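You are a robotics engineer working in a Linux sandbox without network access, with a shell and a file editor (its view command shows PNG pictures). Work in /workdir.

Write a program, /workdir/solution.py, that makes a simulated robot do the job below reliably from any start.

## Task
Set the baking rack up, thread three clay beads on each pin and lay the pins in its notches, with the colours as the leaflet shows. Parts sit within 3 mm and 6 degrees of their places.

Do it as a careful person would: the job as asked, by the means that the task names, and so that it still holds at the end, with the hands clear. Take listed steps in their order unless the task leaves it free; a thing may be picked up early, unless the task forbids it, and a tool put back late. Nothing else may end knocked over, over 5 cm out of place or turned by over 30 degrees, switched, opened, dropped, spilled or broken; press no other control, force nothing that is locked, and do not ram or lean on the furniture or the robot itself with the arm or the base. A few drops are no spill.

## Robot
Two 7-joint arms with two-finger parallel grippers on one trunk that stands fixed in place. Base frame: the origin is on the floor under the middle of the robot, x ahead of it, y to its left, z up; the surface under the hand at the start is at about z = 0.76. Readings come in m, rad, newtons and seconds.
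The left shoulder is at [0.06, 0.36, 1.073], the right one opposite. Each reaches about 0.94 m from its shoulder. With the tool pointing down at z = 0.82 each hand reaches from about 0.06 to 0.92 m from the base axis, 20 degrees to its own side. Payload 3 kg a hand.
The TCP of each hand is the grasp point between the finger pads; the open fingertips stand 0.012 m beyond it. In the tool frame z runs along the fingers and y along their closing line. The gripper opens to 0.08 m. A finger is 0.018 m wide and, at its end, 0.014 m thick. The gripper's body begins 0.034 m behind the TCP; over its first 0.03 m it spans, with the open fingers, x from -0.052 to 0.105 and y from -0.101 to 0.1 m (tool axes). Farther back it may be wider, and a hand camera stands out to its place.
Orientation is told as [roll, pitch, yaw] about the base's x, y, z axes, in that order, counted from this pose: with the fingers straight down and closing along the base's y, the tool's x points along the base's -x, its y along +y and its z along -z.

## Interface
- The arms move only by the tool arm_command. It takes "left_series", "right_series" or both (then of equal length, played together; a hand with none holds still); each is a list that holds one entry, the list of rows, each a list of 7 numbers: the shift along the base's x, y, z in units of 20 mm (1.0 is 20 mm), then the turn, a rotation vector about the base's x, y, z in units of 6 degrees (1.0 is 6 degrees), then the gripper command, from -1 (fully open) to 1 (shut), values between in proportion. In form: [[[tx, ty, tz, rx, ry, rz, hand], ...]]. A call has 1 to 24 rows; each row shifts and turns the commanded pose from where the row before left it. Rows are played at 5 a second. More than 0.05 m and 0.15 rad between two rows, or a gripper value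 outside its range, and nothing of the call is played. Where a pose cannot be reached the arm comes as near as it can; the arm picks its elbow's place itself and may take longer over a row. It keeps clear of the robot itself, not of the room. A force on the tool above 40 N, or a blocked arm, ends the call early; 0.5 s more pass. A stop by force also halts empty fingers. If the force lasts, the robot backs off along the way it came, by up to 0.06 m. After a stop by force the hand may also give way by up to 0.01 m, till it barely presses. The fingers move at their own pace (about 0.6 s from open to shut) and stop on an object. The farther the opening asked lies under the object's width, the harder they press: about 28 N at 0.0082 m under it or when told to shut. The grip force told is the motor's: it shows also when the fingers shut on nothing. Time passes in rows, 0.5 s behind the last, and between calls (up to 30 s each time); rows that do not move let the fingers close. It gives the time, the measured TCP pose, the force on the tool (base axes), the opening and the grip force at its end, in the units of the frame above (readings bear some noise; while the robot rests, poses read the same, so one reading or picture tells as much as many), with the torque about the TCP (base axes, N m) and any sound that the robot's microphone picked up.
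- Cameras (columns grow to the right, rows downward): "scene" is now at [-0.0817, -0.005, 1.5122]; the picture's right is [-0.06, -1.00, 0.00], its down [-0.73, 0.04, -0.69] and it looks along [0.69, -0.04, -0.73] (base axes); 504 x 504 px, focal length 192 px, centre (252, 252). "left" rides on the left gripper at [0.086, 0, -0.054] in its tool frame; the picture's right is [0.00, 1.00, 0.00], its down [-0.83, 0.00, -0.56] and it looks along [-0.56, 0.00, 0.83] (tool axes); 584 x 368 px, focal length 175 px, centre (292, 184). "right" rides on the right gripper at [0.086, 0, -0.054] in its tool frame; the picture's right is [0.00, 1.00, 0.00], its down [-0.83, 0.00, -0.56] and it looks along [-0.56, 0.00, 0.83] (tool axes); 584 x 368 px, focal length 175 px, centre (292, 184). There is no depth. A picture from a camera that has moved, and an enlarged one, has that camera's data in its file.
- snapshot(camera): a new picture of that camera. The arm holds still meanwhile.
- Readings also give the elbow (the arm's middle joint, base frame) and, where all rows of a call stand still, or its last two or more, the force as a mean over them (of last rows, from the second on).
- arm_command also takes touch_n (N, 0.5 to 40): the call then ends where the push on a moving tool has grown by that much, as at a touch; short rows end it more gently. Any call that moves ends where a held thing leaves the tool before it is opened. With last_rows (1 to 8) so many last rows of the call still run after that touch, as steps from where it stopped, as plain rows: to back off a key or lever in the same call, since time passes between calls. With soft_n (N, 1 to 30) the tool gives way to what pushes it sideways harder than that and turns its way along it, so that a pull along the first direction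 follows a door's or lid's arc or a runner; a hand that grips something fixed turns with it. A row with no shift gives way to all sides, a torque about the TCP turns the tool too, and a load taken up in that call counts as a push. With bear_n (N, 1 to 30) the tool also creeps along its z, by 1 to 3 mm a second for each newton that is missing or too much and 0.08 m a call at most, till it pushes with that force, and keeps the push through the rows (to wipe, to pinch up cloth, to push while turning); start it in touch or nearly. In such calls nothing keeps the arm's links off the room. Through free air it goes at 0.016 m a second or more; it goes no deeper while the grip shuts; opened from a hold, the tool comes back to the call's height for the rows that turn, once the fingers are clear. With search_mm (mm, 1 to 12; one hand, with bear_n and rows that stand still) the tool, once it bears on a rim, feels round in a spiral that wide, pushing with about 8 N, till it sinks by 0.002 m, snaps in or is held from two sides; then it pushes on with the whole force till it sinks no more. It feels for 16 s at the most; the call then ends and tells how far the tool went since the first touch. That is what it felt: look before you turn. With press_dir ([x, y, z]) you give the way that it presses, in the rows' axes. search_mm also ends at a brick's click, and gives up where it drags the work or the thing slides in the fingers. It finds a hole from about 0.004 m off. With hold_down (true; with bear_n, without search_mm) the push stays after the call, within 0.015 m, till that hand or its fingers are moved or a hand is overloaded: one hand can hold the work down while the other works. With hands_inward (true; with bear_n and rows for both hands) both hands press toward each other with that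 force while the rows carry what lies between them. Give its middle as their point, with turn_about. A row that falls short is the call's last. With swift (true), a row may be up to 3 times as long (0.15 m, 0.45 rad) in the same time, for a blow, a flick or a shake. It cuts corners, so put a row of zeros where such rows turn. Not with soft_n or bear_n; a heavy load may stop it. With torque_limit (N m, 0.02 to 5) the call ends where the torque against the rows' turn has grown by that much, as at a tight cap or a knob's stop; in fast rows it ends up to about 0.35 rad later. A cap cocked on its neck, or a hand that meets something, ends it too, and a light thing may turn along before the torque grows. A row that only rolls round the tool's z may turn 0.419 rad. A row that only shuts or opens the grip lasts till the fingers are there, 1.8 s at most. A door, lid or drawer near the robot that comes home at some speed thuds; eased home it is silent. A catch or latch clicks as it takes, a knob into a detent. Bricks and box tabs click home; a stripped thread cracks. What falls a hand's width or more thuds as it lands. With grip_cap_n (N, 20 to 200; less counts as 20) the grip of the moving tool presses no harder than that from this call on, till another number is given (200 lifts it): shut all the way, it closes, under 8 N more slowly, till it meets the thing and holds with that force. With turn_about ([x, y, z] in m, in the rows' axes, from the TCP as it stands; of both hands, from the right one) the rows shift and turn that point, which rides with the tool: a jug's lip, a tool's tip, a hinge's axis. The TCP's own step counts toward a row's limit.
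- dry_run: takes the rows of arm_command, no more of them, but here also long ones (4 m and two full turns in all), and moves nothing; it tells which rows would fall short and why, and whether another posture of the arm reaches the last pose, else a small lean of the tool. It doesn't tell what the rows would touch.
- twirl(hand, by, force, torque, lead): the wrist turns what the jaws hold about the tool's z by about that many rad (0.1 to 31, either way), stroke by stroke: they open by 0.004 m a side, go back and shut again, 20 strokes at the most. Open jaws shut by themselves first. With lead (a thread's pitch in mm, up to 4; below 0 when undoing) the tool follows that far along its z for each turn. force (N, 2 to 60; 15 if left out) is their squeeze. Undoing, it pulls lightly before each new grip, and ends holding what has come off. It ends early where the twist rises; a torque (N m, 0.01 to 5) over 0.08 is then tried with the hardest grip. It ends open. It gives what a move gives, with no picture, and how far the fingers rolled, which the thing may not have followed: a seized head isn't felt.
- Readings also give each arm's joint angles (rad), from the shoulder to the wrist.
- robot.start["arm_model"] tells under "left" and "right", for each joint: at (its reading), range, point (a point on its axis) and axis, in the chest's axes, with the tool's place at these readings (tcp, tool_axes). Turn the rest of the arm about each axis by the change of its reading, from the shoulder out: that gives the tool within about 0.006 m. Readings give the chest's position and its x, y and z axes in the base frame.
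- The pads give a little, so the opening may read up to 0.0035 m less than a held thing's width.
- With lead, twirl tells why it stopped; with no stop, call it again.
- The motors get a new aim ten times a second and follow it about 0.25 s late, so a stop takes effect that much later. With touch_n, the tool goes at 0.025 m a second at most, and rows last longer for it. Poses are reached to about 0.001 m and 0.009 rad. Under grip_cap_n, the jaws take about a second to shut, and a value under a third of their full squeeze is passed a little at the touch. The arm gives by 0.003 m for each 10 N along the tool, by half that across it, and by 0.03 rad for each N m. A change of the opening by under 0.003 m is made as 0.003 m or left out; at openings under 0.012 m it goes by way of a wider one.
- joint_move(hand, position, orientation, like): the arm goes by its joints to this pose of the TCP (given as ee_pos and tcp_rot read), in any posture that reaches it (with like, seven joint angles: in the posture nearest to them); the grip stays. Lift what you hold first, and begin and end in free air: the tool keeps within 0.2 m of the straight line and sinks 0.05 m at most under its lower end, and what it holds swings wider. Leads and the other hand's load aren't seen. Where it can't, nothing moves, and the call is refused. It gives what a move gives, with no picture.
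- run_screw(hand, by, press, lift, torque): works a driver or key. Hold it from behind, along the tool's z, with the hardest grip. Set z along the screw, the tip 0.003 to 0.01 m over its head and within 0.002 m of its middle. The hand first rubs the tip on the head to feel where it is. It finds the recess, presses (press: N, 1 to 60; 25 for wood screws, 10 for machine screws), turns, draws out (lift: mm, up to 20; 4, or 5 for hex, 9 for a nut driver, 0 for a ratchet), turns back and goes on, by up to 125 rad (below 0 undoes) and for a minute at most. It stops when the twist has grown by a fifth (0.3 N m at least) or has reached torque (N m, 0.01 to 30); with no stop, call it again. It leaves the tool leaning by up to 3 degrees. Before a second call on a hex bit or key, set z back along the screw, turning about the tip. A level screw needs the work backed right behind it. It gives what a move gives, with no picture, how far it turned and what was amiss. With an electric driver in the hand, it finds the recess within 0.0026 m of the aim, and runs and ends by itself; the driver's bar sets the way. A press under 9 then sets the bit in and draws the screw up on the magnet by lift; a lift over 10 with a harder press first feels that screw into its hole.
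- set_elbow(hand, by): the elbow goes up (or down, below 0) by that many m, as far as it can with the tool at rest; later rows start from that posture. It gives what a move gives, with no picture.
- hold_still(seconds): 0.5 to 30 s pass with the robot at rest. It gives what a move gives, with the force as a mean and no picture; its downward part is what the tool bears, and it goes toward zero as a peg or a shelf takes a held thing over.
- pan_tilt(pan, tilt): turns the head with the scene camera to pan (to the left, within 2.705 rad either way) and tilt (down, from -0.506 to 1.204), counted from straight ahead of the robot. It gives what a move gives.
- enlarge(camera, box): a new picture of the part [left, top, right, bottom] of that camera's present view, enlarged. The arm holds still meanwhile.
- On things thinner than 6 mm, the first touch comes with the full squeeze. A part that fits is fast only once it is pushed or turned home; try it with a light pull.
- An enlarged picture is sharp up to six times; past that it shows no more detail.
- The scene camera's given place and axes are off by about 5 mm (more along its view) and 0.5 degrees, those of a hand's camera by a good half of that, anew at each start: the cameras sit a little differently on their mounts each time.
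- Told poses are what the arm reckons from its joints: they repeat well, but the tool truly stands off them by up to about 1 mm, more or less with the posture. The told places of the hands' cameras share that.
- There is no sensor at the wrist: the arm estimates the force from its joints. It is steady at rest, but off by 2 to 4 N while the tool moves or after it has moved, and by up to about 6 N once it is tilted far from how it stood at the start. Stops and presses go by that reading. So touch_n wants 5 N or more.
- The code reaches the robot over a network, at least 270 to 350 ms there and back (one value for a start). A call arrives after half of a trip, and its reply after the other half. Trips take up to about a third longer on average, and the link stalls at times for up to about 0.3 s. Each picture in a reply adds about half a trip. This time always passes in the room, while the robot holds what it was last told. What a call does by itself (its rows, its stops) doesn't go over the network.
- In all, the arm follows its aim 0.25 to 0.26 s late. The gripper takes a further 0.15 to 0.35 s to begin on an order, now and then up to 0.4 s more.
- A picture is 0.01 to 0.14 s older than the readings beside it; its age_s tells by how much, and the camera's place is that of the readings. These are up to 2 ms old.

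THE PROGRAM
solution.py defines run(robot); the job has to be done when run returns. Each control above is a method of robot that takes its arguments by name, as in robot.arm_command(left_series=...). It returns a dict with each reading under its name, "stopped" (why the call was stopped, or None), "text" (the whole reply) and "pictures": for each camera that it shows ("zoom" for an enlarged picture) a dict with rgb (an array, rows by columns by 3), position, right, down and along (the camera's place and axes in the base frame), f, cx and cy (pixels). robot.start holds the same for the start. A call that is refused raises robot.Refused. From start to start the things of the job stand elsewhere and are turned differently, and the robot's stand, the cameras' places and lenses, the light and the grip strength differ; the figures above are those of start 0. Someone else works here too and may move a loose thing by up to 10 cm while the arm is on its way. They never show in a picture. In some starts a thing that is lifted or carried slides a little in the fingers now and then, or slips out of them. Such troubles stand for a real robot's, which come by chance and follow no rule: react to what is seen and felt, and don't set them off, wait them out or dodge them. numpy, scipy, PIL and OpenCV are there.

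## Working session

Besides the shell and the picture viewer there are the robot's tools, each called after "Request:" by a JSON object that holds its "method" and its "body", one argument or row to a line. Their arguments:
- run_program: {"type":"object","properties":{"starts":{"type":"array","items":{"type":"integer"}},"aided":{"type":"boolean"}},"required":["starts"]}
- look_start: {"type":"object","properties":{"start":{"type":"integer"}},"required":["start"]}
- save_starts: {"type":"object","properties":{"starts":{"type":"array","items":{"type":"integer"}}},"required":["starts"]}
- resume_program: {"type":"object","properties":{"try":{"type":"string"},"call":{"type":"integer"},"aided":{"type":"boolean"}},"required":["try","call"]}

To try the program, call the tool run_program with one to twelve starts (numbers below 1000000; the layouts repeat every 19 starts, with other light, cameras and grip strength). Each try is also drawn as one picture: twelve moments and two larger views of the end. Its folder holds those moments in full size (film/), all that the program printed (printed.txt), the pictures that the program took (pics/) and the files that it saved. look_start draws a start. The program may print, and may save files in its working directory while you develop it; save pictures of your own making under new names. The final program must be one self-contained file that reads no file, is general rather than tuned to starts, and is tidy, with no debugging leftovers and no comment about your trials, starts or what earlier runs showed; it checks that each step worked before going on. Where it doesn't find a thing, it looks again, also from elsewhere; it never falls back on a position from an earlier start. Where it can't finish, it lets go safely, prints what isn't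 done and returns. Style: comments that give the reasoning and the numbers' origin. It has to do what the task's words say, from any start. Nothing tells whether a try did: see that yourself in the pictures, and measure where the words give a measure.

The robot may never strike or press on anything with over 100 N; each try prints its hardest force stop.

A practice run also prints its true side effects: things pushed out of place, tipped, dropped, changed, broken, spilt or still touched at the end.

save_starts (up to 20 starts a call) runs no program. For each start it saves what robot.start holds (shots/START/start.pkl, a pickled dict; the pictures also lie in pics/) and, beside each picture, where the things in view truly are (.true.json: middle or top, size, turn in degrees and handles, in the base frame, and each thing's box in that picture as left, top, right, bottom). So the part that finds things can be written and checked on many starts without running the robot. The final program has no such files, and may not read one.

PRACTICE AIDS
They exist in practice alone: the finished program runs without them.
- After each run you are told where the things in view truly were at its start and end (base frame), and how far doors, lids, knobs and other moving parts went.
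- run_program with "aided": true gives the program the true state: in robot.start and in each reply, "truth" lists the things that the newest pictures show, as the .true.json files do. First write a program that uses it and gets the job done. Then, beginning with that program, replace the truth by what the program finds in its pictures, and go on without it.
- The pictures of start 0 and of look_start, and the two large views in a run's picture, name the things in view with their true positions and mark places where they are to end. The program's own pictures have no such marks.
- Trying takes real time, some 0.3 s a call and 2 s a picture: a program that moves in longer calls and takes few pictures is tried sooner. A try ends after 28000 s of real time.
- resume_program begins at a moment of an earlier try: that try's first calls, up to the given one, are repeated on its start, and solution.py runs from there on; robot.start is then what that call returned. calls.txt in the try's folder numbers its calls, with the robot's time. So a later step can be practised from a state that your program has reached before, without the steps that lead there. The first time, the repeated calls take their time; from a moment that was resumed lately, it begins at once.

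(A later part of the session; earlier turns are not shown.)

```bash
cd /workdir && sed -n 1,330p src/h_job.py
```

```text
# ---------------------------------------------------------------------------
# The job
# ---------------------------------------------------------------------------

# How a hand takes a bead: the arm, its pose, its opening, and the tilt at which the bead's hole is upright.
Grasp = namedtuple("Grasp", "arm pose opening upright")
# Tilts before and after turning a part upright; the camera must not dip to the floor in either.
QUARTER_TURNS = (35, -55), (25, -65), (-15, 75)
REACHING_TILTS = vec(0, -15, 15, -30, 30, -45, 45) * DEG
# Where a side is tried, by about a slot's play: across (mm), along (mm) and turned (degrees).
SEATING_HOPS = [(0, 0, 0), (0, 1.2, 0), (0, -1.2, 0), (0.8, 0, 0), (-0.8, 0, 0),
                (0, 0, 0.5), (0, 0, -0.5), (0, 3, 0), (0, -3, 0)]
PIN_OPENING = 18 * MM
STANDING_HOPS = [(0.3 * k * (-1) ** k, 0, 0) for k in range(18)]


class Job(Bench):
    """Each step looks first, returns True if it sees its work done, and else works on it."""

    def __init__(self, robot):
        super().__init__(robot)
        self.opened_to = None       # set while the fingers are round a part
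        self.taken_at = None        # the pose in which the hand has lifted a part
        self.ways_out = []          # ways to get rid of that part, the best first
        self.mounted, self.lifted, self.laid = set(), set(), set()

    def take(self, arm, pose, least, most, lower=0.0):
        """Come down round a part with open fingers, and grip it; they may go lower to feel for the floor."""
        self.opened_to = arm.opening
        arm.settle(pose.at_height(arm.p[2]))
        # A stop comes a quarter of a second late, so the floor is met at half the speed.
        if arm.feel(pose.moved(-lower * UP), step=(2 if lower else 4) * MM, touch=8):
            if arm.p[2] - pose.p[2] > 2 * MM:
                raise Trouble("the fingers met something on their way down")
            pose = pose.at_height(arm.p[2] + 1 * MM)
        arm.settle(pose)
        if not least < arm.grip(0.0) < most:
            raise Trouble(f"the fingers closed to {arm.width / MM:.1f} mm")

    def lift(self, name, points, radius, rise, put_back=None):
        """Draw a part straight up, slowly, since it may have to leave a slot or hole."""
        arm = self.active
        self.room.things.pop(name, None)
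        self.load, self.taken_at = cubes((points - arm.p) @ arm.R, radius), arm.pose
        self.ways_out = [put_back] * bool(put_back) + [self.set_down, self.take_back]
        arm.move(arm.pose.moved(rise * UP), step=5 * MM)

    def let_go(self, opening=None):
        arm = self.active
        arm.grip(opening or self.opened_to)
        self.load = self.opened_to = None
        arm.move(arm.pose.moved(40 * MM * UP), step=15 * MM)

    def set_down(self, useful=lambda pose: True):
        """Lower the held part onto a free spot of the mat, leaning as it did when it was taken."""
        arm, tilt = self.active, self.taken_at.tilt
        middles, corners = self.load.mean(2), box_points(self.load, 1)
        things = np.concatenate(list(self.room.things.values()))
        spots = self.board.at(sheet(vec(0.06, -0.04, MAT), vec(0.2, 0, 0), vec(0, 0.12, 0), 20 * MM)).reshape(-1, 3)

        def options():
            for spot in sorted(spots, key=lambda spot: np.linalg.norm(spot - self.board.origin)):
                for yaw in self.yaws(arm, spot, 45 * DEG, self.board.yaw):
                    pose = holding(middles.mean(0), spot, yaw, tilt)
                    pose = pose.at_height(spot[2] - (corners @ pose.R[2]).min())
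                    points = pose.p + middles @ pose.R.T
                    # At least a finger's thickness stays free all round.
                    free = np.linalg.norm((points[:, None] - things[:, :3])[..., :2], axis=2).min()
                    floors = np.r_[self.room.floor(points, 25 * MM), self.room.floor(points, -15 * MM)]
                    if free > 25 * MM and np.ptp(floors) == 0:
                        rating = self.room.rate(arm, pose.moved(3 * MM * UP), self.opened_to)
                        yield rating and rating * min(free / (45 * MM), 1) * useful(pose), pose

        pose = best(options())
        if pose is None:
            raise Trouble("there is no free spot on the mat")
        self.travel(arm, pose.moved(30 * MM * UP))
        arm.feel(pose.moved(-4 * MM * UP), step=3 * MM)

    def take_back(self):
        """Lower the held part onto the place from which it was taken."""
        self.travel(self.active, self.taken_at.moved(30 * MM * UP))
        self.active.feel(self.taken_at)

    def clear_hand(self):
        """After a step broke off: put down what the hand still holds, and come up."""
        if self.load is not None and self.active.holds:
            # The ways take turns until one works, so that the fingers never open in mid-air.
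            self.ways_out.append(self.ways_out.pop(0))
            self.ways_out[-1]()
        if self.opened_to:
            self.let_go()

    def note(self, trouble):
        print(f"Trying again: {trouble}.")
        dbg('TROUBLE', trouble, self.arms[0].readings['time_s'], self.room and self.active and self.board.local(self.active.p).round(3))
        if self.room and self.heading_for:
            self.room.mishaps.append(self.heading_for)

    def deliver(self, action):
        """Try to put the held part in its place, three times if the hand still holds it."""
        for attempt in range(3):
            try:
                return action(attempt)
            except Trouble as trouble:
                if attempt == 2 or not self.active.holds:
                    raise
                self.note(trouble)
                self.active.venture(self.active.rising(20 * MM))

    # --- Sides -------------------------------------------------------------

    def plan_side(self, side, plate):
        """The arm, its opening, its poses for taking a side by its faces and for seating it, and the seat; or None."""
        normal, lengthwise, up = plate.R.T
        # The closing fingers right a side that leans.
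        if abs(normal[2]) > np.sin(30 * DEG):
            return None
        opening = 16 * MM + 50 * MM * abs(normal[2])
        name, near = ("side", side), [("side", 0), ("side", 1)]

        def rate(arm, pose, without=()):
            # Next to the sides there is never much room, so they do not count in the rating.
            is_clear = self.room.gap([pose], opening, without) > 1.5 * MM
            return self.room.rate(arm, pose, opening, near) if is_clear else None

        def options(k):
            seat = self.base.at(SIDE_SEATS[k])
            # The hand is wider than the way to the pins, so it has to pass between two of them.
            for tilt, along, arm in itertools.product(vec(0, -7, 7, -15, 15, -25, 25, 35, 45) * DEG,
                                                      vec(7.5, 0, -7.5, 20, -20, 32, -32, 52, -52) * MM,
                                                      self.by_preference()):
                for yaw in self.yaws(arm, plate.centre, np.pi, heading(normal) + np.pi / 2):
                    pitch = np.arctan2(up @ level(yaw), up[2])
                    forward = lengthwise * np.sign(lengthwise @ (np.cos(pitch) * level(yaw) - np.sin(pitch) * UP))
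                    take = Pose(plate.centre + along * forward + 6 * MM * up, yaw, tilt + pitch)
                    rating = rate(arm, take) if abs(take.tilt) < 80 * DEG else None
                    for turned in sorted(self.yaws(arm, seat, np.pi, self.base.yaw + np.pi / 2) if rating else (),
                                         key=lambda turned: abs(turned - yaw)):
                        put = Pose(seat + along * level(turned) + 6 * MM * UP, turned, tilt)
                        # The farther from its middle a side is held, the more a slight turn moves its far end.
                        worth = (1 - 3 * abs(along)) * (1 - 0.02 * abs(turned - yaw))
                        yield both(rating, rate(arm, put, [name]), worth), (arm, opening, take, put, k)

        # Where no grasp suits the slot by the pins, the other slot serves for changing the grasp.
        return best(options(side)) or (best(options(1)) if side == 0 else None)

    def mount_side(self, side):
        """Stand a side in its slot in the base."""
        self.find_base()
        plate = self.find_side(side)
        base, seat = self.base, self.base.at(SIDE_SEATS[side])
        if np.linalg.norm(plate.centre - seat) < TOLERANCE and abs(plate.R[2, 1]) < 1.5 * DEG and is_upright(plate):
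            self.mounted.add(side)
            return True
        plan = self.plan_side(side, plate)
        if plan is None:
            return self.raise_side(side, plate)
        arm, arm.opening, take, put, k = plan
        dbg('side', side, k, arm.name, round(take.tilt / DEG), round(put.tilt / DEG), (self.base.local(put.p) / MM).round())
        self.travel(arm, take.moved(40 * MM * UP))
        self.take(arm, take, 2.5 * MM, 7 * MM)
        put = put.moved(put.R @ (take.R.T @ (arm.p - take.p) * vec(1, 0, 1)))
        take = take._replace(p=arm.p)
        # Between the fingers it stands square.
        points = plate_points(plate, 20 * MM)
        points -= np.outer((points - arm.p) @ arm.R[:, 1], arm.R[:, 1])

        def put_back():
            self.travel(arm, take.moved(45 * MM * UP))
            self.insert_side(take, take.R[:, 1], SEATING_HOPS)

        def seat_it(attempt):
            # If it has slid along in the fingers, the slot lies a little aside.
            aside = (0, 5, -5)[attempt] * MM * base.R[:, 1]
            self.insert_side(self.hover(base, put.moved(aside), 55 * MM), put.R[:, 1], SEATING_HOPS)

        self.lift(("side", side), points, 5 * MM, 35 * MM, put_back if self.in_slot(side, plate) else None)
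        self.deliver(seat_it)
        self.enter_side(side, Plate(self.base.at(SIDE_SEATS[k]), self.base.R))
        self.let_go()

    def insert_side(self, put, across, hops):
        """Feel a held side into a slot, which is only 1.5 mm wider."""
        arm = self.active
        # Setting it down beside the slot levels it, and tells how far it hangs below the fingers.
        beside = put.moved(8 * MM * across)
        arm.move(beside.at_height(arm.p[2]), beside.moved(30 * MM * UP), step=10 * MM)
        if not arm.feel(beside.moved(-3 * MM * UP), touch=8):
            raise Trouble("the side does not come down beside its slot")
        rim = arm.p[2]
        # It is tried by hops, since circling under pressure would drag the loose base along.
        for aside, along, swing in hops:
            aim = Pose(Frame(put.p, heading(across)).at(aside * MM, along * MM, 0), put.yaw + swing * DEG, put.tilt)
            arm.move(arm.pose.at_height(rim + 4 * MM), step=5 * MM)
            arm.settle(aim.at_height(rim + 4 * MM))
            arm.feel(aim.at_height(rim - SLOT_DEPTH - 1 * MM), touch=8)
            dbg('  insert rim', round((rim - put.p[2]) / MM, 1), (self.base.R.T @ (arm.p - put.p) / MM).round(1), force(arm))
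            # Caught in the slot's mouth, it stops up to 3 mm under the rim.
            if arm.p[2] < rim - 3.5 * MM:
                return
        raise Trouble("the side does not go into its slot")

    # --- A side that has fallen --------------------------------------------

    def edge_grasps(self, side, plate, tilts=REACHING_TILTS):
        """Rated ways to take a side from above across its width, however it leans, as (arm, opening, pose)."""
        name, lengthwise = ("side", side), plate.R[:, 1]
        across = level(heading(lengthwise) + np.pi / 2)
        half_width, half_height = np.abs(np.array([across, UP]) @ plate.R * (1, 0, 1)) @ SIDE_HALF
        opening, points = 2 * half_width + 14 * MM, plate_points(plate, 8 * MM)
        # Unless it stands on edge, the fingers are to hold its lower edge as well.
        lowest = half_height * (half_width > 8 * MM)
        # The fingers are a little wider than a notch, but hold best between two.
        places = vec(20, -20, 54, -54, 10, -10, 30, -30, 46, -46) * MM
        for tilt, along, arm in itertools.product(tilts, places, self.by_preference()):
            point = plate.centre + along * lengthwise
            for yaw in self.yaws(arm, point, np.pi, heading(lengthwise)):
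                pose = self.room.skim(Pose(point, yaw, tilt), opening)
                # The heights seen are good to 2 mm.
                under = point[2] - lowest - pose.p[2] + finger_drop(tilt)
                pose = pose.moved(max(under - 5 * MM, 0) * UP)
                x, _, z = ((points - pose.p) @ pose.R).T
                meets_palm = ((np.abs(x) < 25 * MM) & (z < -29 * MM)).any()
                if under > -4.5 * MM and not meets_palm and self.room.is_alone(pose, opening, name):
                    yield self.room.rate(arm, pose, opening, [name]), (arm, opening, pose)

    def plan_standing(self, side, plate):
        """The grasp, the pose that stands a side on end in a slot, and how it stands then; or None."""
        slope = np.arccos(min(abs(plate.R[2, 0]), 1))
        # One that leans turns between the closing fingers, and so cannot be aimed at a slot.
        if 10 * DEG < slope < 80 * DEG:
            return None
        facing = np.pi / 2 * (slope > 45 * DEG)
        onward = {}

        def options():
            for tilt, upright in np.array(QUARTER_TURNS) * DEG:
                for rating, (arm, opening, take) in self.edge_grasps(side, plate, [tilt]):
                    # The half that is held has to be the one that goes up.
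                    if rating is None or ((take.p - plate.centre) @ level(take.yaw) > 0) != (upright < tilt):
                        continue
                    centre, R = take.R.T @ (plate.centre - take.p), take.R.T @ plate.R
                    for k, slot in enumerate(self.free_slots(side)):
                        frame = self.frame_of(slot)
                        middle = slot + (SIDE_HALF[1] - SIDE_HALF[2]) * UP
                        for yaw in self.yaws(arm, slot, np.pi, frame.yaw + facing):
                            put = holding(centre, middle, yaw, erecting(R[:, 1], upright))
                            standing = Plate(middle, put.R @ R)
                            fit = self.room.rate(arm, put, opening, [("side", side)])
                            key = k, standing.R[:, 2] @ frame.R[:, 1] > 0
                            if fit is not None and key not in onward:
                                onward[key] = self.plan_side(side, standing) is not None
                            yield both(rating, fit, onward.get(key, 0)), (arm, opening, take, put, standing)

        return best(options())

    def raise_side(self, side, plate):
        """Bring a fallen side a step nearer to where it can be taken by its faces.

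        The hand is too wide to get a finger under it.  So it is taken by its
        edges and stood on end in a slot; before that it may have to be laid
        flat in the open, and before that to be pushed out of a gap.
        """
        plan = self.plan_standing(side, plate)
        grasp = plan[:3] if plan else best(self.edge_grasps(side, plate))
        if grasp is None:
            return self.slide_side(side, plate)
        arm, arm.opening, take = grasp
        dbg('edge grasp', arm.name, round(take.tilt / DEG), plan and (round(plan[3].tilt / DEG), (self.board.local(plan[4].centre) / MM).round()))
        self.travel(arm, take.moved(40 * MM * UP))
        self.take(arm, take, 2.5 * MM, 52 * MM, lower=3 * MM)
        centre, R = arm.R.T @ (plate.centre - arm.p), arm.R.T @ plate.R
        self.lift(("side", side), plate_points(plate, 20 * MM), 5 * MM, 25 * MM)
        if plan:
            put, standing = plan[3:]
            self.travel(arm, put.moved(45 * MM * UP))
            self.insert_side(put, self.frame_of(standing.centre).R[:, 0], STANDING_HOPS)
            self.enter_side(side, standing)
        else:
            def flat(pose):
                return Plate((pose.p + pose.R @ centre) * (1, 1, 0) + (self.board.origin[2] + MAT + SIDE_HALF[0]) * UP,
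                             np.c_[UP, level(pose.yaw), np.cross(UP, level(pose.yaw))])

            tilts = [QUARTER_TURNS[0][0] * DEG]
            self.set_down(lambda pose: any(rating for rating, _ in self.edge_grasps(side, flat(pose), tilts)))
            self.enter_side(side, Plate(arm.p + arm.R @ centre, arm.R @ R))
        self.let_go()

    def slide_side(self, side, plate):
        """Slide a side along its length until the fingers find room beside it."""
        name, opening = ("side", side), 4 * MM
        lengthwise = level(heading(plate.R[:, 1]))
        points = plate_points(plate, 10 * MM)
        others = np.concatenate([things for other, things in self.room.things.items() if other != name])
        sunk = max((self.room.floor(points, 0.0) - points[:, 2]).max(), 0)

        def options():
            for way in lengthwise, -lengthwise:
                for shift in np.arange(20, 160, 10) * MM:
                    moved, there = Plate(plate.centre + shift * way, plate.R), points + shift * way
                    near = np.linalg.norm(there[:, None] - others[:, :3], axis=2).min(0) < others[:, 3]
                    # A bead in the way is pushed along; anything else ends the way, as does the board's edge.
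                    if ((self.room.floor(there, -2 * MM) - there[:, 2]).max() > sunk + 3 * MM
                            or (others[near, 3] < BEAD_RADIUS).any()
                            or not within(BOARD, self.board.local(moved.centre), -30 * MM)):
                        break
                    if self.plan_side(side, moved) or best(self.edge_grasps(side, moved)):
                        yield from tracks(way, shift + 10 * MM)
                        break

        def tracks(way, shift):
            ahead, across = plate.R[:, 1] * np.sign(plate.R[:, 1] @ way), plate.R[:, 2]
            # The fingertips start 5 mm clear of its rear end; where that is out of reach, they drag it by its face.
            contacts = [(-SIDE_HALF[1] * ahead - 22 * MM * way + aside * across, False, 1 - 5 * abs(aside))
                        for aside in vec(0, 10, -10, 20, -20) * MM]
            if abs(plate.R[2, 0]) > np.cos(35 * DEG):
                contacts += [(along * ahead, True, 0.6) for along in vec(20, 50, -20, -50) * MM]
            for (contact, drag, worth), tilt, arm in itertools.product(contacts, REACHING_TILTS, self.by_preference()):
                start = plate.centre + contact
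                for yaw in self.yaws(arm, start, np.pi / 4, heading(way)):
                    track = [Pose(start + gone * way, yaw, tilt) for gone in np.linspace(0, shift + 5 * MM, 12)]
                    # They pass over the highest floor on their way.
                    z = max(self.room.skim(pose, opening).p[2] for pose in track) - finger_drop(tilt)
                    z = max(z, start[2] + (SIDE_HALF[0] if drag else -8 * MM))
                    track = [pose.at_height(z + finger_drop(tilt)) for pose in track]
                    if z < start[2] + (5 * MM if drag else 1.5 * MM) and self.room.gap(track, opening, [name]) > 3 * MM:
                        ratings = (self.room.rate(arm, pose, opening, [name]) for pose in (track[0], track[-1]))
```

```bash
cd /workdir && sed -n 330,860p src/h_job.py
```

```text
                        ratings = (self.room.rate(arm, pose, opening, [name]) for pose in (track[0], track[-1]))
                        yield both(*ratings, worth - 2 * shift), (arm, track[0], track[-1], drag)

        choice = best(options())
        if choice is None:
            raise Trouble("no hand can get at the fallen side")
        arm, first, last, drag = choice
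        dbg('drag' if drag else 'push', arm.name, round(first.tilt / DEG), (self.board.R.T @ (last.p - first.p) / MM).round())
        arm.opening = opening
        self.travel(arm, first.moved(40 * MM * UP))
        self.opened_to = opening
        arm.settle(first.moved(40 * MM * UP))
        arm.feel(first.moved(-4 * MM * drag * UP), step=4 * MM, touch=8)
        arm.resync()
        way = unit(last.p - first.p)
        if drag:
            arm.play(arm.path([last.at_height(arm.p[2])], 4 * MM), bear_n=7, press_dir=(-UP).tolist())
            arm.resync()
        else:
            arm.feel(last.at_height(arm.p[2]), step=4 * MM, touch=12)
            arm.move(arm.pose.moved(-5 * MM * way), step=3 * MM)
        dbg('  slid', (self.board.R.T @ (arm.p - last.p) / MM).round(1), force(arm))
        self.enter_side(side, Plate(plate.centre + ((arm.p - first.p) @ way) * way, plate.R))
        self.let_go()

    # --- Beads -------------------------------------------------------------

    def grasps(self, bead, centre, axis, any_way=False):
        """Rated ways to take a loose bead; any_way gives up on being able to thread it from the grasp."""
        lying = axis[2] < 0.5 and not any_way
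        # A lying bead is taken with the tool leaning along its hole, and then turned by a right angle.
        tilts = QUARTER_TURNS if lying else [(t, t) for t in (0, -8, 8, -16, 16, 28, 40)]
        # The opening, and how far the fingers stand ahead of the bead and aside of it.
        stances = [(40, 0, 0), (30, 0, 0), (30, 4, 0), (30, -4, 0)]
        if any_way:
            # Where the hand has no room over the bead, one of the closing fingers sweeps it along.
            stances += [(30 + 2 * abs(aside), ahead, aside) for aside in (12, -12, 24, -24) for ahead in (0, 4, -4)]
        for (tilt, upright), arm in itertools.product(np.array(tilts) * DEG, self.by_preference()):
            # The lowest corner of a fingertip stays 2.5 mm off the floor.
            height = self.room.floor(centre, 0.0) + 2.5 * MM + finger_drop(tilt)
            yaws = self.yaws(arm, centre, *((np.pi, heading(axis)) if lying else (15 * DEG, self.board.yaw)))
            for (opening, ahead, aside), yaw in itertools.product(np.array(stances) * MM, yaws):
                pose = Pose(Frame(centre, yaw).at(ahead, aside, 0), yaw, tilt).at_height(height)
                if self.room.gap([pose], 2 * BEAD_RADIUS, [bead]) > 0:
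                    yield self.room.rate(arm, pose, opening, [bead]), Grasp(arm, pose, opening, upright)

    def tip(self, pin):
        return self.pins[pin].middle + PIN_LENGTH / 2 * self.pins[pin].axis

    def measure_pin(self, pin):
        """Find how a pin leans in its hole.  Each look tells its place across the view, so it takes two."""
        foot, beads = self.board.at(PIN_FEET[pin]), self.pins[pin].beads
        top = foot + PIN_LENGTH * UP
        bare = min(PIN_LENGTH - COLLAR_TOP - len(beads) * BEAD_LENGTH - 12 * MM, 45 * MM)
        views, yaws = [], []
        for _ in range(4):
            self.view(top - bare / 2 * UP, 0.13, (45, 35, 55), step=15 * DEG, unlike=yaws[-2:])
            yaws.append(self.active.pose.yaw)
            views.append(self.look([top, top - bare * UP], 12 * MM))
            tip = fit_standing_pin(views, foot, bare) if len(views) > 1 else None
            if tip is not None:
                axis = unit(tip - foot)
                self.enter_pin(pin, Skewer(tip - PIN_LENGTH / 2 * axis, axis, beads))
                return
        raise Trouble(f"the {PIN_NAMES[pin]} pin is not to be seen in the block")

    def threadings(self, arm, pin, held, tilt):
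        """Rated poses in which a held bead is well down on a pin."""
        target = self.tip(pin) - 7 * MM * UP
        for yaw in self.yaws(arm, target, 15 * DEG, self.board.yaw):
            pose = holding(held, target, yaw, tilt)
            yield self.room.rate(arm, pose, 34 * MM, [("pin", pin)], least=4 * MM), pose

    def plan_bead(self, bead, centre, axis, least=0.0):
        """The best grasp from which the same hand can thread the bead, or None."""
        onward = {}

        def options():
            for rating, grasp in self.grasps(bead, centre, axis):
                key = grasp.arm, grasp.upright
                if rating is not None and key not in onward:
                    held = grasp.pose.R.T @ (centre - grasp.pose.p)
                    pose = best(self.threadings(grasp.arm, bead.pin, held, grasp.upright))
                    onward[key] = pose and self.room.rate(grasp.arm, pose, 34 * MM, [("pin", bead.pin)])
                yield both(rating, onward.get(key)), grasp

        return best(options(), least)

    def pick_bead(self, bead, grasp, centre, axis):
        """Take a bead.  Returns its centre and axis in tool axes."""
        arm, pose = grasp.arm, grasp.pose
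        arm.opening = grasp.opening
        self.travel(arm, pose.moved(45 * MM * UP))
        found = self.measure_bead(bead, centre, 8 * MM)
        if found is None or abs(found[1] @ axis) < np.cos(15 * DEG):
            raise Trouble(f"{bead.name} is no longer as it was")
        swing = 0.0 if axis[2] > 0.5 else wrap(heading(found[1]) - heading(axis), np.pi)
        self.take(arm, Pose(pose.p + (found[0] - centre) * vec(1, 1, 0), pose.yaw + swing, pose.tilt), 17 * MM, 26 * MM)
        held = (arm.R.T @ (found[0] - arm.p)) * vec(1, 0, 1), arm.R.T @ found[1]
        self.lift(bead, found[0], BEAD_RADIUS, 25 * MM, self.take_back)
        return held

    def bead_in_hand(self, bead, centre, axis):
        """Measure a held bead anew, since it may have slid or turned; all in tool axes."""
        arm = self.active
        view = self.look(arm.p + arm.R @ centre, 20 * MM)
        # Seen along its hole a bead is all but a ball, so then the hole is taken to point as it did.
        end_on = abs(unit(centre - CAMERA_MOUNT) @ axis) > np.cos(35 * DEG)
        swings, sway = ((0,), 0.01 * DEG) if end_on else ((0, 25, -25), 10 * DEG)
        guesses = [(arm.p + arm.R @ (centre + vec(x, 0, z) * MM), arm.R @ turn(vec(0, swing * DEG, 0)) @ axis)
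                   for swing in swings for x in (0, 5, -5) for z in (0, 5, -5)]
        found = fit_bead(view, bead.colour, guesses, np.diag([2, 0.6, 2]) * MM @ arm.R.T, sway, held=True)
        if found is None:
            raise Trouble(f"{bead.name} is not to be seen between the fingers")
        dbg('  in hand', ((arm.R.T @ (found[0] - arm.p) - centre) / MM).round(1), ((arm.R.T @ found[1] - axis) / DEG).round(1))
        return arm.R.T @ (found[0] - arm.p), arm.R.T @ found[1]

    def thread(self, bead):
        """Put a bead on its pin, which stands in the block."""
        if bead.lifted and self.is_threaded(bead):
            return True
        centre, axis = self.find_bead(bead)
        bead.lifted = False
        grasp = self.plan_bead(bead, centre, axis)
        if grasp is None:
            return self.shift_bead(bead, centre, axis)
        arm, pin = grasp.arm, bead.pin
        dbg(bead.name, arm.name, 'tilt', round(grasp.pose.tilt / DEG), 'open', grasp.opening)
        held, axis = self.pick_bead(bead, grasp, centre, axis)
        bead.lifted = True

        def slip_on(_):
            nonlocal held, axis
            self.measure_pin(pin)
            held, axis = self.bead_in_hand(bead, held, axis)
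            tilt = erecting(axis, grasp.upright)
            goal = best(self.threadings(arm, pin, held, tilt))
            if goal is None:
                raise Trouble(f"the hand cannot hold {bead.name} over its pin")
            self.travel(arm, goal.moved(36 * MM * UP))
            arm.settle(goal.moved(22 * MM * UP))
            arm.feel(goal)
            dbg('  thread tilt', round(tilt / DEG), ((arm.p - goal.p) / MM).round(1), force(arm))
            # From 9 mm on, the tip is through the hole's funnel.
            if arm.p[2] - goal.p[2] > 8 * MM:
                raise Trouble(f"{bead.name} does not go onto its pin")

        self.deliver(slip_on)
        self.let_go(34 * MM)

    def is_threaded(self, bead):
        """Whether the bead is seen in its place in the stack on its pin."""
        foot, height = self.board.at(PIN_FEET[bead.pin]), PIN_LENGTH / 2 + STACKED[bead.place]
        place, along_block = foot + height * UP, self.board.yaw + np.pi / 2
        # The falling bead may have tipped the pin to any side of its hole.
        middle, axis, _ = self.pins[bead.pin]
        leans = [axis, UP] + [turn(PIN_LEAN * level(yaw)) @ UP for yaw in np.arange(0, 360, 60) * DEG]
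        guesses = [(foot + height * lean, lean) for lean in leans]
        for attempt in range(3):
            self.view(place, 0.17, (45, 35), step=15 * DEG, unlike=[along_block] + [self.active.pose.yaw] * attempt)
            view = self.look(place, 24 * MM)
            found = fit_bead(view, bead.colour, guesses, np.diag([2, 2, 1.5]) * MM, 3 * DEG)
            # Within half a bead's length it cannot be a neighbour in the stack.
            if (found and np.linalg.norm(found[0] - place) < BEAD_LENGTH / 2
                    and has_colour(view, found[0], bead.colour, self.colours)):
                self.enter_pin(bead.pin, Skewer(middle, axis, STACKED[:bead.place + 1]))
                if np.linalg.norm(found[0] - guesses[0][0]) > 3 * MM:
                    self.measure_pin(bead.pin)
                bead.threaded = True
                return True
        return False

    def shift_bead(self, bead, centre, axis):
        """Move a bead to a free spot on the mat, and turn it so that it can be threaded from there."""
        grasp = best(self.grasps(bead, centre, axis, any_way=True))
        if grasp is None:
            raise Trouble(f"no hand can get at {bead.name}")
        dbg('shift', bead.name, grasp.arm.name, round(grasp.pose.tilt / DEG), grasp.opening)
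        arm = grasp.arm
        held, hole = self.pick_bead(bead, grasp, centre, axis)

        def useful(pose):
            # The plan has to leave room for the bead's rolling a little.
            return 1.0 if self.plan_bead(bead, pose.p + pose.R @ held, at_rest(pose.R @ hole), least=1.3) else 0.5

        self.set_down(useful)
        self.enter_bead(bead, arm.p + arm.R @ held)
        self.let_go(34 * MM)

    # --- Pins --------------------------------------------------------------

    def in_notches(self, pin, shift=0.0):
        return self.base.at(shift, NOTCHES[pin], NOTCH_HEIGHT)

    def measure_loose(self, pin, near):
        """Whether a threaded pin is found lying about a place.  Its height takes two looks."""
        views, yaws = [], []
        for slants in (30, 40, 20), (30, 40, 20), (15, 45), (45, 15):
            try:
                self.view(near, 0.19, slants, unlike=yaws[-2:])
            except NoRoute:
                continue
            yaws.append(self.active.pose.yaw)
            views.append(self.look(near, 80 * MM))
            seen = len(views) > 1 and spot_skewer(views[-2:], self.colours[pin], near)
            if seen:
                dbg('  loose pin', (self.board.local(seen.middle) / MM).round(1), (self.board.R.T @ seen.axis).round(2), ((seen.beads - STACKED) / MM).round(1),
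                    [(self.board.local(np.array(t['centre'])) / MM).round().tolist() for t in self.active.readings.get('truth', []) if t['name'] == 'bead pin' and np.linalg.norm(t['centre'] - seen.middle) < .03])
                self.enter_pin(pin, seen)
                return True
        return False

    def find_pin(self, pin):
        """Find a threaded pin that is not in its notches: in the block, or wherever it has fallen."""
        if pin not in self.lifted:
            return self.measure_pin(pin)
        middle, axis, _ = self.pins[pin]
        if axis[2] < 0.9 and self.measure_loose(pin, middle):
            return
        beads = [bead for bead in self.beads if bead.pin == pin]
        self.enter_standing(pin, 3)
        if self.is_threaded(beads[-1]):
            return self.measure_pin(pin)
        self.room.things.pop(("pin", pin))
        beads = [bead for bead in beads if not is_pale(bead.colour)]
        for patch in self.board.at(np.r_[FALL_PATCHES, PATCHES, FAR_PATCHES]):
            scores, places = zip(*self.spot_beads(patch, beads))
            if min(scores) > 0.1 and self.measure_loose(pin, np.mean(places, 0)):
                return
        raise Trouble(f"the {PIN_NAMES[pin]} pin is not to be found")

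    def plan_pin(self, pin, skewer):
        """The arm, and its poses for taking a pin by its tip and for laying it; or None."""
        name, (middle, axis, _) = ("pin", pin), skewer
        # The grasp point is so near the tip that the fingers stay outside the rack.
        reach = PIN_LENGTH / 2 - 5.5 * MM
        point, goal = middle + reach * axis, self.in_notches(pin, reach + 0.5 * MM)
        # With the camera on the collar's side it sees the held pin well; the other way round is for need.
        stances = (0, 45, 1), (0, 35, 1), (0, 55, 0.95), (0, 25, 0.9), (0, 15, 0.8), (180, -15, 0.6), (180, -25, 0.6)

        def rate(arm, pose):
            # Next to the right side there is never much room, so it does not count in the rating.
            return self.room.rate(arm, pose, PIN_OPENING, [name, ("side", 1)])

        def options():
            for (about, tilt, worth), arm in itertools.product(stances, self.by_preference()):
                about, tilt = about * DEG, tilt * DEG
                puts = (Pose(goal, yaw, tilt) for yaw in self.yaws(arm, goal, 2 * np.pi, self.base.yaw + about))
                put = best((rate(arm, pose), pose) for pose in puts)
                ways = (15 * DEG, self.board.yaw) if axis[2] > 0.99 else (2 * np.pi, heading(axis) + about)
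                for yaw in self.yaws(arm, point, *ways) if put else ():
                    take = Pose(point, yaw, tilt + wrap(about - np.arctan2(axis[2], axis @ level(yaw))))
                    # On the mat, the pin comes between the pads some way toward their ends.
                    rise = max(self.room.skim(take, PIN_OPENING).p[2] - point[2], 0)
                    take = take.moved(rise * UP)
                    if rise < 7.5 * MM and self.room.gap([take], PIN_OPENING, [name]) > 0:
                        yield both(rate(arm, take), rate(arm, put), worth), (arm, take, put)

        return best(options())

    def plan_shift(self, pin):
        """The arm, its opening and its pose for taking a fallen pin, and whether that is by the foot; or None."""
        name, skewer = ("pin", pin), self.pins[pin]
        middle, axis, beads = skewer
        # Where it is held, and the slopes (as sines) at which neither the beads nor the pin slide away.
        holds = [(beads[1], -0.3, 0.5), (beads[0], -0.3, 0.5), (beads[2], -1, 0.5), (12 * MM - PIN_LENGTH / 2, -0.3, 1)]
        holds = [along for along, lowest, highest in holds if lowest < axis[2] < highest]
        # How high the fingers hold it and their play round it (mm), and how far askew they stand.  A high
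        # hold keeps the hand's body over the rack; from 20 degrees on, the closing fingers turn the pin.
        stances = [*itertools.product((3, 10), (10, 4), (0, 20, -20)), (3, 26, 40), (3, 26, -40)]

        def options():
            for (rank, (height, play, swing)), along in itertools.product(enumerate(stances), holds):
                point, by_foot = middle + along * axis, along not in beads
                opening = play * MM + (8 * MM if by_foot else 2 * BEAD_RADIUS)
                worth = (1 if by_foot == is_crowded(skewer) else 0.5) * 0.95 ** rank
                for tilt, arm in itertools.product(REACHING_TILTS, self.by_preference()):
                    for yaw in self.yaws(arm, point, np.pi, heading(axis) + swing * DEG):
                        rise = max(self.room.skim(Pose(point, yaw, tilt), opening).p[2] - point[2], height * MM)
                        pose = Pose(point + rise * UP, yaw, tilt)
                        if (rise < max(height + 0.1, 8) * MM and self.room.gap([pose], opening) > 0
                                and self.room.is_alone(pose, opening, name)):
                            rating = self.room.rate(arm, pose, opening, [name])
                            yield rating and rating * worth, (arm, opening, pose, by_foot)

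        return best(options())

    def shift_pin(self, pin):
        """Lay a fallen pin on the mat so that its tip can be taken."""
        plan = self.plan_shift(pin)
        if plan is None:
            raise Trouble(f"no hand can get at the {PIN_NAMES[pin]} pin")
        arm, arm.opening, take, by_foot = plan
        middle, axis, beads = skewer = self.pins[pin]
        dbg('shift pin', pin, arm.name, round(take.tilt / DEG), round((take.p - middle) @ axis / MM), round(wrap(take.yaw - heading(axis), np.pi) / DEG))
        self.travel(arm, take.moved(45 * MM * UP))
        self.take(arm, take, 2 * MM, 26 * MM)
        held = Skewer(arm.R.T @ (middle - arm.p), arm.R.T @ axis, beads)
        self.lift(("pin", pin), skewer_balls(skewer)[:, :3], BEAD_RADIUS, 30 * MM)
        if by_foot and is_crowded(skewer):
            # With the tip well up, the beads slide back against the collar.
            nod = np.sign(axis @ level(take.yaw)) * (np.arcsin(axis[2]) - 50 * DEG)
            self.travel(arm, Pose(take.p + 0.15 * UP, take.yaw, take.tilt + nod))

        def flat(pose, way=1):
            place = vec(*(pose.p + pose.R @ held.middle)[:2], self.board.origin[2] + MAT + BEAD_RADIUS - BEAD_SAG)
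            return Skewer(place, way * level(heading(pose.R @ held.axis)), beads)

        # The end by which it is to be taken next has to lie in the open.
        way = -1 if is_crowded(skewer) and not by_foot else 1
        self.set_down(lambda pose: self.plan_pin(pin, flat(pose, way)) is not None)
        self.enter_pin(pin, flat(arm.pose))
        self.let_go()

    def pin_in_hand(self, pin, held):
        """Measure a held pin anew, since it may have slid out a little or sagged; all in tool axes."""
        arm = self.active
        view = self.look(arm.p + skewer_balls(held)[:, :3] @ arm.R.T, 15 * MM)
        sideways = np.cross(held.axis, vec(0, 1, 0))
        turns = (arm.R @ turn(vec(0, sag, 0)) @ turn(swing * sideways)
                 for sag in vec(0, -7, -14, 7) * DEG for swing in vec(0, 1.5, -1.5) * DEG)
        guesses = [Skewer(arm.p + R @ (held.middle - out * held.axis), R @ held.axis, held.beads)
                   for R in turns for out in vec(0, 5, 10) * MM]
        doubts = vec(3 * MM, 1.5 * MM, 3 * MM, 1.5 * DEG, 4 * DEG, 0.5 * MM)
        seen = fit_skewer([view], self.colours[pin], guesses, doubts)
        if seen is None:
            raise Trouble(f"the {PIN_NAMES[pin]} pin is not to be seen in the hand")
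        dbg('  pin in hand', ((arm.R.T @ (seen.middle - arm.p) - held.middle) / MM).round(1), ((arm.R.T @ seen.axis - held.axis) / DEG).round(1))
        return Skewer(arm.R.T @ (seen.middle - arm.p), arm.R.T @ seen.axis, seen.beads)

    def hang_pin(self, pin, held):
        """Bring a held pin upright over its hole.  Returns the hand's pose with the pin in the hole."""
        arm, hole = self.active, self.board.at(PIN_FEET[pin])
        foot, tilt = held.middle - PIN_LENGTH / 2 * held.axis, -np.arctan2(-held.axis[0], -held.axis[2])
        poses = (holding(foot, hole, yaw, tilt) for yaw in self.yaws(arm, hole, 15 * DEG, self.board.yaw))
        pose = best((self.room.rate(arm, pose, PIN_OPENING, [("pin", pin)]), pose) for pose in poses)
        if pose is None:
            raise Trouble(f"the hand cannot hold the {PIN_NAMES[pin]} pin over the block")
        self.travel(arm, pose.moved(45 * MM * UP))
        return pose

    def stand_pin(self, pin, held):
        """Put a held pin into its hole in the block."""
        arm, hole = self.active, self.board.at(PIN_FEET[pin])
        yaw = self.hang_pin(pin, held).yaw
        middle, axis, _ = self.pin_in_hand(pin, held._replace(beads=STACKED))
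        pose = holding(middle - PIN_LENGTH / 2 * axis, hole, yaw, -np.arctan2(-axis[0], -axis[2]))
        depth = PIN_BLOCK[2] - PIN_FEET[pin, 2]
        # The pointed foot finds the hole from 1.6 mm off, so these tries cover 6 mm all round.
        tries = [2.5 * MM * ring * level(2 * np.pi * k / n) for ring, n in enumerate((1, 6, 12)) for k in range(n)]
        for aside in tries:
            arm.settle(pose.moved(aside + (depth + 6 * MM) * UP))
            arm.feel(pose.moved(aside))
            dbg('  stand', ((arm.p - pose.p) / MM).round(1))
            if arm.p[2] < pose.p[2] + depth / 2:
                return self.enter_standing(pin, 3)
            arm.move(arm.pose.moved(6 * MM * UP), step=3 * MM)
        raise Trouble(f"the {PIN_NAMES[pin]} pin does not go into its hole")

    def carry_pin(self, pin):
        """Take a threaded pin by its tip, turn it level and lay it in its notches."""
        plan = None if is_crowded(self.pins[pin]) else self.plan_pin(pin, self.pins[pin])
        if plan is None:
            return self.shift_pin(pin)
        arm, take, put = plan
        dbg('pin', pin, arm.name, round(take.tilt / DEG))
        base, (middle, axis, beads) = self.base, self.pins[pin]
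        arm.opening = PIN_OPENING
        self.travel(arm, take.moved(35 * MM * UP))
        self.take(arm, take, 2 * MM, 7 * MM)
        held = Skewer(arm.R.T @ (middle - arm.p), arm.R.T @ axis, beads)
        self.lifted.add(pin)

        def lay_it(_):
            nonlocal held
            # Beads that have slid toward the tip would meet the side, so they are let slide back.
            if held.beads[-1] > BEAD_PLACES[-1] + 1 * MM:
                self.hang_pin(pin, held)
                held = held._replace(beads=STACKED)
            self.hover(base, put, 35 * MM)
            held = self.pin_in_hand(pin, held)
            axis = arm.R @ held.axis
            yaw = arm.pose.yaw + wrap(self.base.yaw - heading(axis))
            tilt = arm.pose.tilt + np.arctan(axis[2] / (axis @ level(arm.pose.yaw)))

            def pose(shift, rise):
                return holding(held.middle, self.in_notches(pin, shift) + rise * UP, yaw, tilt)

            # It goes down 3 mm to the right, where collar and beads have equal room, and slides home at the bottom.
            arm.settle(pose(3 * MM, 22 * MM))
            arm.feel(pose(3 * MM, 1.5 * MM))
            if arm.p[2] > pose(3 * MM, 6 * MM).p[2]:
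                raise Trouble(f"the {PIN_NAMES[pin]} pin does not go into its notches")
            arm.resync()
            arm.feel(pose(-0.2 * MM, 0.5 * MM), step=1 * MM)
            dbg('  lay', (self.base.R.T @ (arm.p - pose(0.3 * MM, 0.5 * MM).p) / MM).round(1), force(arm))

        points = skewer_balls(self.pins[pin])[:, :3]
        self.lift(("pin", pin), points, BEAD_RADIUS, 40 * MM, lambda: self.stand_pin(pin, held))
        self.deliver(lay_it)
        self.enter_pin(pin, Skewer(self.in_notches(pin), self.base.R[:, 0], STACKED))
        self.let_go()

    def measure_laid(self, pin):
        """A pin that lies in its notches with the right beads on it, in the base's frame; or None."""
        # Seen aslant from the front or the back, a pin that rides high stands out as well.
        for slants in (30, 20), (10, 40):
            self.view(self.in_notches(pin), 0.16, slants, self.base.yaw + np.pi / 2, np.pi)
            if not self.see_base():
                self.find_base()
                continue
            base = self.base
            view = self.look([self.in_notches(pin, way * PIN_LENGTH / 2) for way in (-1, 1)], 15 * MM)
            guesses = [Skewer(base.at(shift, NOTCHES[pin], NOTCH_HEIGHT), base.R[:, 0], STACKED + slide)
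                       for shift in vec(0, 4, -4) * MM for slide in vec(0, 3.5, 7) * MM]
            doubts = vec(2 * MM, 1.5 * MM, 1 * MM, 1.5 * DEG, 1.5 * DEG, 2 * MM)
            seen = fit_skewer([view], self.colours[pin], guesses, doubts)
            if seen and all(has_colour(view, seen.middle + along * seen.axis, colour, self.colours)
                            for along, colour in zip(seen.beads, self.colours[pin])):
                self.enter_pin(pin, seen)
                seen = Skewer(base.local(seen.middle), seen.axis @ base.R, seen.beads)
                dbg('  laid', pin, ((seen.middle - vec(0, NOTCHES[pin], NOTCH_HEIGHT)) / MM).round(1), (seen.axis[1:] / DEG).round(1), ((seen.middle[0] + seen.beads - BEAD_PLACES) / MM).round(1))
                return seen
        return None

    def slide_beads(self, pin, place, shift):
        """Slide a bead along its pin; it pushes those in its way."""
        # Between the beads of two pins there are 18 mm, which leaves a finger 2 mm on either side.
        opening, rack = 26 * MM, [("pin", k) for k in range(3)] + [("side", 0), ("side", 1)]
        middle, axis, beads = self.pins[pin]
        centre = middle + beads[place] * axis - BEAD_SAG * UP
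        # Toward the middle of the rack the fingers keep farther from the sides.
        point = centre + 7 * MM * UP + (1 - place) * 2 * MM * axis
        poses = ((arm, Pose(point, yaw, tilt * DEG)) for tilt in (0, 10, -10) for arm in self.by_preference()
                 for yaw in self.yaws(arm, centre, np.pi, self.base.yaw))
        choice = best((self.room.rate(arm, pose, opening, rack), (arm, pose)) for arm, pose in poses)
        if choice is None:
            raise Trouble(f"no hand can get at the beads of the {PIN_NAMES[pin]} pin")
        arm, pose = choice
        arm.opening = opening
        self.travel(arm, pose.moved(45 * MM * UP))
        view = self.look(centre, 20 * MM)
        found = fit_bead(view, self.colours[pin, place], [(centre, axis)], np.diag([2, 2, 0.7]) * MM, 2 * DEG)
        dbg('  slide', place, round(shift / MM, 1), arm.name, found and (self.base.R.T @ (found[0] - centre) / MM).round(1))
        self.take(arm, pose.moved((found[0] - centre) * vec(1, 1, 0)) if found else pose, 17 * MM, 26 * MM)
        arm.feel(arm.pose.moved(shift * axis), step=1 * MM, touch=8)
        dbg('  slid', (self.base.R.T @ (arm.p - pose.p) / MM).round(1), force(arm))
        self.let_go()

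    def lay(self, pin):
        """Lay a threaded pin in its notches, with its beads where the leaflet draws them."""
        self.laid.discard(pin)
        seen = self.measure_laid(pin) if pin in self.lifted else None
        if seen is None:
            self.find_base()
            self.find_pin(pin)
            return self.carry_pin(pin)
        # The limits leave room within the tolerance for the play in slots and notches.
        off = seen.middle - vec(0, NOTCHES[pin], NOTCH_HEIGHT)
        if abs(off[0]) > 1.8 * MM or np.linalg.norm(off) > TOLERANCE or seen.axis[0] < np.cos(3 * DEG):
            return self.carry_pin(pin)
        # The beads came down against the collar, and the leaflet has them up to 4 mm from there.
        short = BEAD_PLACES - seen.beads - off[0] / 2
        if np.abs(short).max() + abs(off[0]) / 2 < 1.9 * MM:
            self.laid.add(pin)
            return True
        way = np.sign(short[np.abs(short).argmax()])
        stray = np.flatnonzero(way * short > 0.8 * MM)
        self.slide_beads(pin, stray[0 if way > 0 else -1], short[stray].mean())

    # --- All of it ---------------------------------------------------------

    def insist(self, step, *arguments):
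        """Repeat a step until it sees its work done."""
        if self.room:
            self.room.mishaps.clear()
        for _ in range(14):
            try:
                self.clear_hand()
                if step(*arguments):
                    return
            except (Trouble, self.robot.Refused) as trouble:
                self.note(trouble)
        raise Trouble("a step keeps failing")

    def do(self):
        for step in self.calibrate, self.find_kit, self.read_colours, self.survey:
            self.insist(step)
        for side in range(2):
            self.insist(self.mount_side, side)
        for bead in self.beads:
            self.insist(self.thread, bead)
        for pin in range(3):
            try:
                self.insist(self.lay, pin)
            except Trouble:
                print(f"The {PIN_NAMES[pin]} pin has to wait until the others are out of the way.")
        # Work on one pin may have disturbed the others, so all are looked at again.
        for pin in range(3):
            self.insist(self.lay, pin)

    def withdraw(self):
        """Leave the work with empty hands."""
        if self.active:
            self.park(self.active)
        return True

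    def undone(self):
        yield from (f"side {side + 1} is not in the base" for side in range(2) if side not in self.mounted)
        if not self.beads:
            yield "no bead is threaded"
        yield from (f"{bead.name} is not threaded" for bead in self.beads if not bead.threaded)
        yield from (f"the {name} pin is not laid" for pin, name in enumerate(PIN_NAMES) if pin not in self.laid)


def run(robot):
    job = Job(robot)
    for part in job.do, lambda: job.insist(job.withdraw):
        try:
            part()
        except Trouble as trouble:
            print(f"Giving up: {trouble}.")
    undone = list(job.undone())
    print(f"Not done: {'; '.join(undone)}." if undone else "The rack is set up and all three pins lie in it.")
```

```bash
cd /workdir && awk '$2<600' runs/050_start222/calls.txt | awk 'BEGIN{p=0}{printf "%s:%.1f:%s ", $1,$2-p,substr($4,1,1); p=$2}' | fold -w 200; echo; cat runs/050_start222/pics/001_zoom.json | head -c 900; echo; ls runs/050_start222/film; ls runs/050_start222/pics | tr '\n' ' ' | sed 's/_zoom//g; s/[0-9]*.json //g; s/.png//g'
```

```text
1:0.2:e 2:0.6:e 3:2.3:d 4:4.7:a 5:2.2:j 6:0.5:d 7:5.2:a 8:0.4:e 9:0.9:d 10:1.9:a 11:0.4:e 12:0.7:d 13:4.3:a 14:0.3:e 15:0.6:d 16:5.8:a 17:2.7:a 18:0.4:e 19:0.7:d 20:2.6:a 21:0.4:e 22:0.7:d 23:2.8:a 24
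:0.3:e 25:0.7:d 26:2.4:a 27:0.4:e 28:0.8:d 29:5.6:a 30:5.7:a 31:2.1:a 32:0.4:e 33:0.6:d 34:2.7:a 35:0.3:e 36:0.6:d 37:2.9:a 38:0.3:e 39:0.7:d 40:5.7:a 41:2.5:a 42:0.3:e 43:1.4:d 44:4.4:a 45:1.3:a 46:2
.8:a 47:1.4:a 48:1.2:a 49:1.2:a 50:1.7:a 51:2.6:a 52:0.4:d 53:3.9:a 54:0.3:e 55:2.1:a 56:1.3:a 57:1.3:a 58:1.7:a 59:0.3:d 60:2.5:a 61:0.4:e 62:2.0:a 63:1.3:a 64:1.3:a 65:1.7:a 66:0.4:d 67:2.4:a 68:0.3
:e 69:2.1:a 70:1.2:a 71:1.3:a 72:0.4:d 73:3.9:a 74:1.2:a 75:1.3:a 76:1.7:a 77:1.2:a 78:1.2:a 79:5.3:d 80:4.9:a 81:0.4:d 82:4.9:a 83:2.2:a 84:1.6:a 85:1.6:a 86:0.4:d 87:5.7:a 88:1.1:a 89:2.5:j 90:0.4:d
 91:6.4:a 92:2.1:a 93:0.4:e 94:0.8:d 95:5.7:a 96:1.3:a 97:1.2:j 98:0.4:d 99:6.0:a 100:1.2:a 101:0.4:e 102:0.7:d 103:5.7:a 104:1.2:a 105:1.2:j 106:0.4:d 107:5.7:a 108:3.2:a 109:0.4:e 110:0.7:d 111:5.6:
a 112:3.6:a 113:1.1:j 114:0.4:d 115:6.4:a 116:3.5:a 117:0.4:e 118:0.7:d 119:2.0:a 120:0.4:e 121:0.7:d 122:2.1:a 123:0.3:e 124:0.8:d 125:2.0:a 126:0.4:e 127:0.7:d 128:5.6:a 129:4.0:a 130:0.4:e 131:7.6:
d 132:5.7:a 133:4.0:a 134:1.3:a 135:1.3:j 136:0.4:d 137:5.7:a 138:1.2:a 139:0.4:e 140:6.7:d 141:3.2:a 142:0.3:e 143:10.0:d 144:6.5:a 145:2.1:a 146:6.8:j 147:0.4:d 148:4.4:a 149:0.3:e 150:0.7:d 151:2.7
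:a 152:0.4:e 153:0.8:d 154:5.7:a 155:4.0:a 156:1.4:j 157:0.4:d 158:5.7:a 159:5.2:a 160:0.3:e 161:0.8:d 162:2.6:a 163:0.4:e 164:0.8:d 165:4.3:a 166:0.3:e 167:0.9:d 168:2.4:a 169:0.4:e 170:1.8:d 171:5.6
:a 172:3.1:a 173:1.5:j 174:0.4:d 175:6.0:a 176:1.4:a 177:1.3:a 178:1.3:a 179:1.2:a 180:2.9:a 181:1.3:a 182:1.2:a 183:1.3:a 184:1.9:a 185:2.7:a 186:0.4:d 187:4.2:a 188:0.4:e 189:2.1:a 190:3.9:a 191:1.3
:a 192:1.3:a 193:2.4:a 194:1.7:a 195:1.7:a 196:0.4:d 197:5.8:a 198:2.7:a 199:1.6:j 200:0.4:d 201:5.8:a 202:1.3:a 203:0.3:e 204:0.7:d 205:5.1:a 206:0.3:e 207:0.8:d 208:5.8:a 209:2.7:a 210:6.0:j 211:0.5
:d 212:5.7:a 213:2.4:a 214:0.4:e 215:0.8:d 216:5.7:a 217:2.5:a 218:1.2:j 219:0.4:d 220:6.4:a 221:2.1:a 222:0.4:e 223:1.2:d 224:5.7:a 225:1.2:a 226:1.1:j 227:0.4:d 228:5.9:a 229:1.4:a 230:1.3:a 231:1.2
:a 232:1.3:a 233:2.8:a 234:1.3:a 235:1.9:a 236:2.6:a 237:0.4:d 238:4.1:a 239:0.5:e 240:2.0:a 241:3.8:a 242:1.3:a 243:1.2:a 244:1.3:a 245:2.5:a 246:2.1:a 247:1.6:a 248:0.4:d 249:3.6:a 250:0.4:e 251:0.8
:d 252:3.1:a 253:0.3:e 254:0.9:d 255:5.6:a 256:5.1:a 257:6.2:j 258:0.4:d 259:5.8:a 260:1.6:a 261:0.3:e 262:5.2:d 263:4.7:a 264:0.3:e 265:2.0:a 266:3.4:a 267:1.2:a 268:1.7:a 269:2.3:a 270:6.0:d 271:3.7
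:a 
{"position": [0.4212, 0.2455, 1.1424], "right": [0.0006, 1.0, 0.001], "down": [0.8253, -0.0011, 0.5646], "along": [0.5646, 0.0005, -0.8253], "f": 394.0, "cx": 293.1, "cy": 18.3, "age_s": 0.098}
00_0s.png
01_45s.png
02_101s.png
03_149s.png
04_219s.png
05_351s.png
06_488s.png
07_757s.png
08_886s.png
09_1038s.png
10_1279s.png
11_1460s.png
000_left000_left 000_right000_right 000_scene000_scene 001 002 010 013 017 022 026 029 033 040 044 047 052 067 076 084 115 125 134 143 147 150 153 158 169 172 181 184 193 196 200 203 224 240 244 253 261 280 291 294 303 307 320 324 333 336 337 347 350 353 364 367 368 377 380 383 396 399 400 410 413 416 426 429 430 440 448 451 464 467 468 478 482 485 495 498 499 508 512 515 523 526 527 538 542 545 557 560 561 570 573 577 587 590 591 602 605 608 612 626 627 636 637 646 658 659 662 670 679 698 699 710 711 719 738 739 742 745 748 760 761 769 770 773 785 786 789 790 793 794 797 798 
```

```bash
cd /workdir && cat > solution.py <<'EOF'
import numpy as np
def run(robot):
    s=robot.start
    print(s['text'][:900])
    for k in ('left_ee_pos','left_tcp_rot','left_joint angles','left_wrist_force','left_gripper_width','left_elbow'): print(k, np.round(s[k],4).tolist())
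    robot.snapshot(camera='left')
    robot.enlarge(camera='scene', box=[150,150,350,350])
EOF
```

```text
(no output)
```

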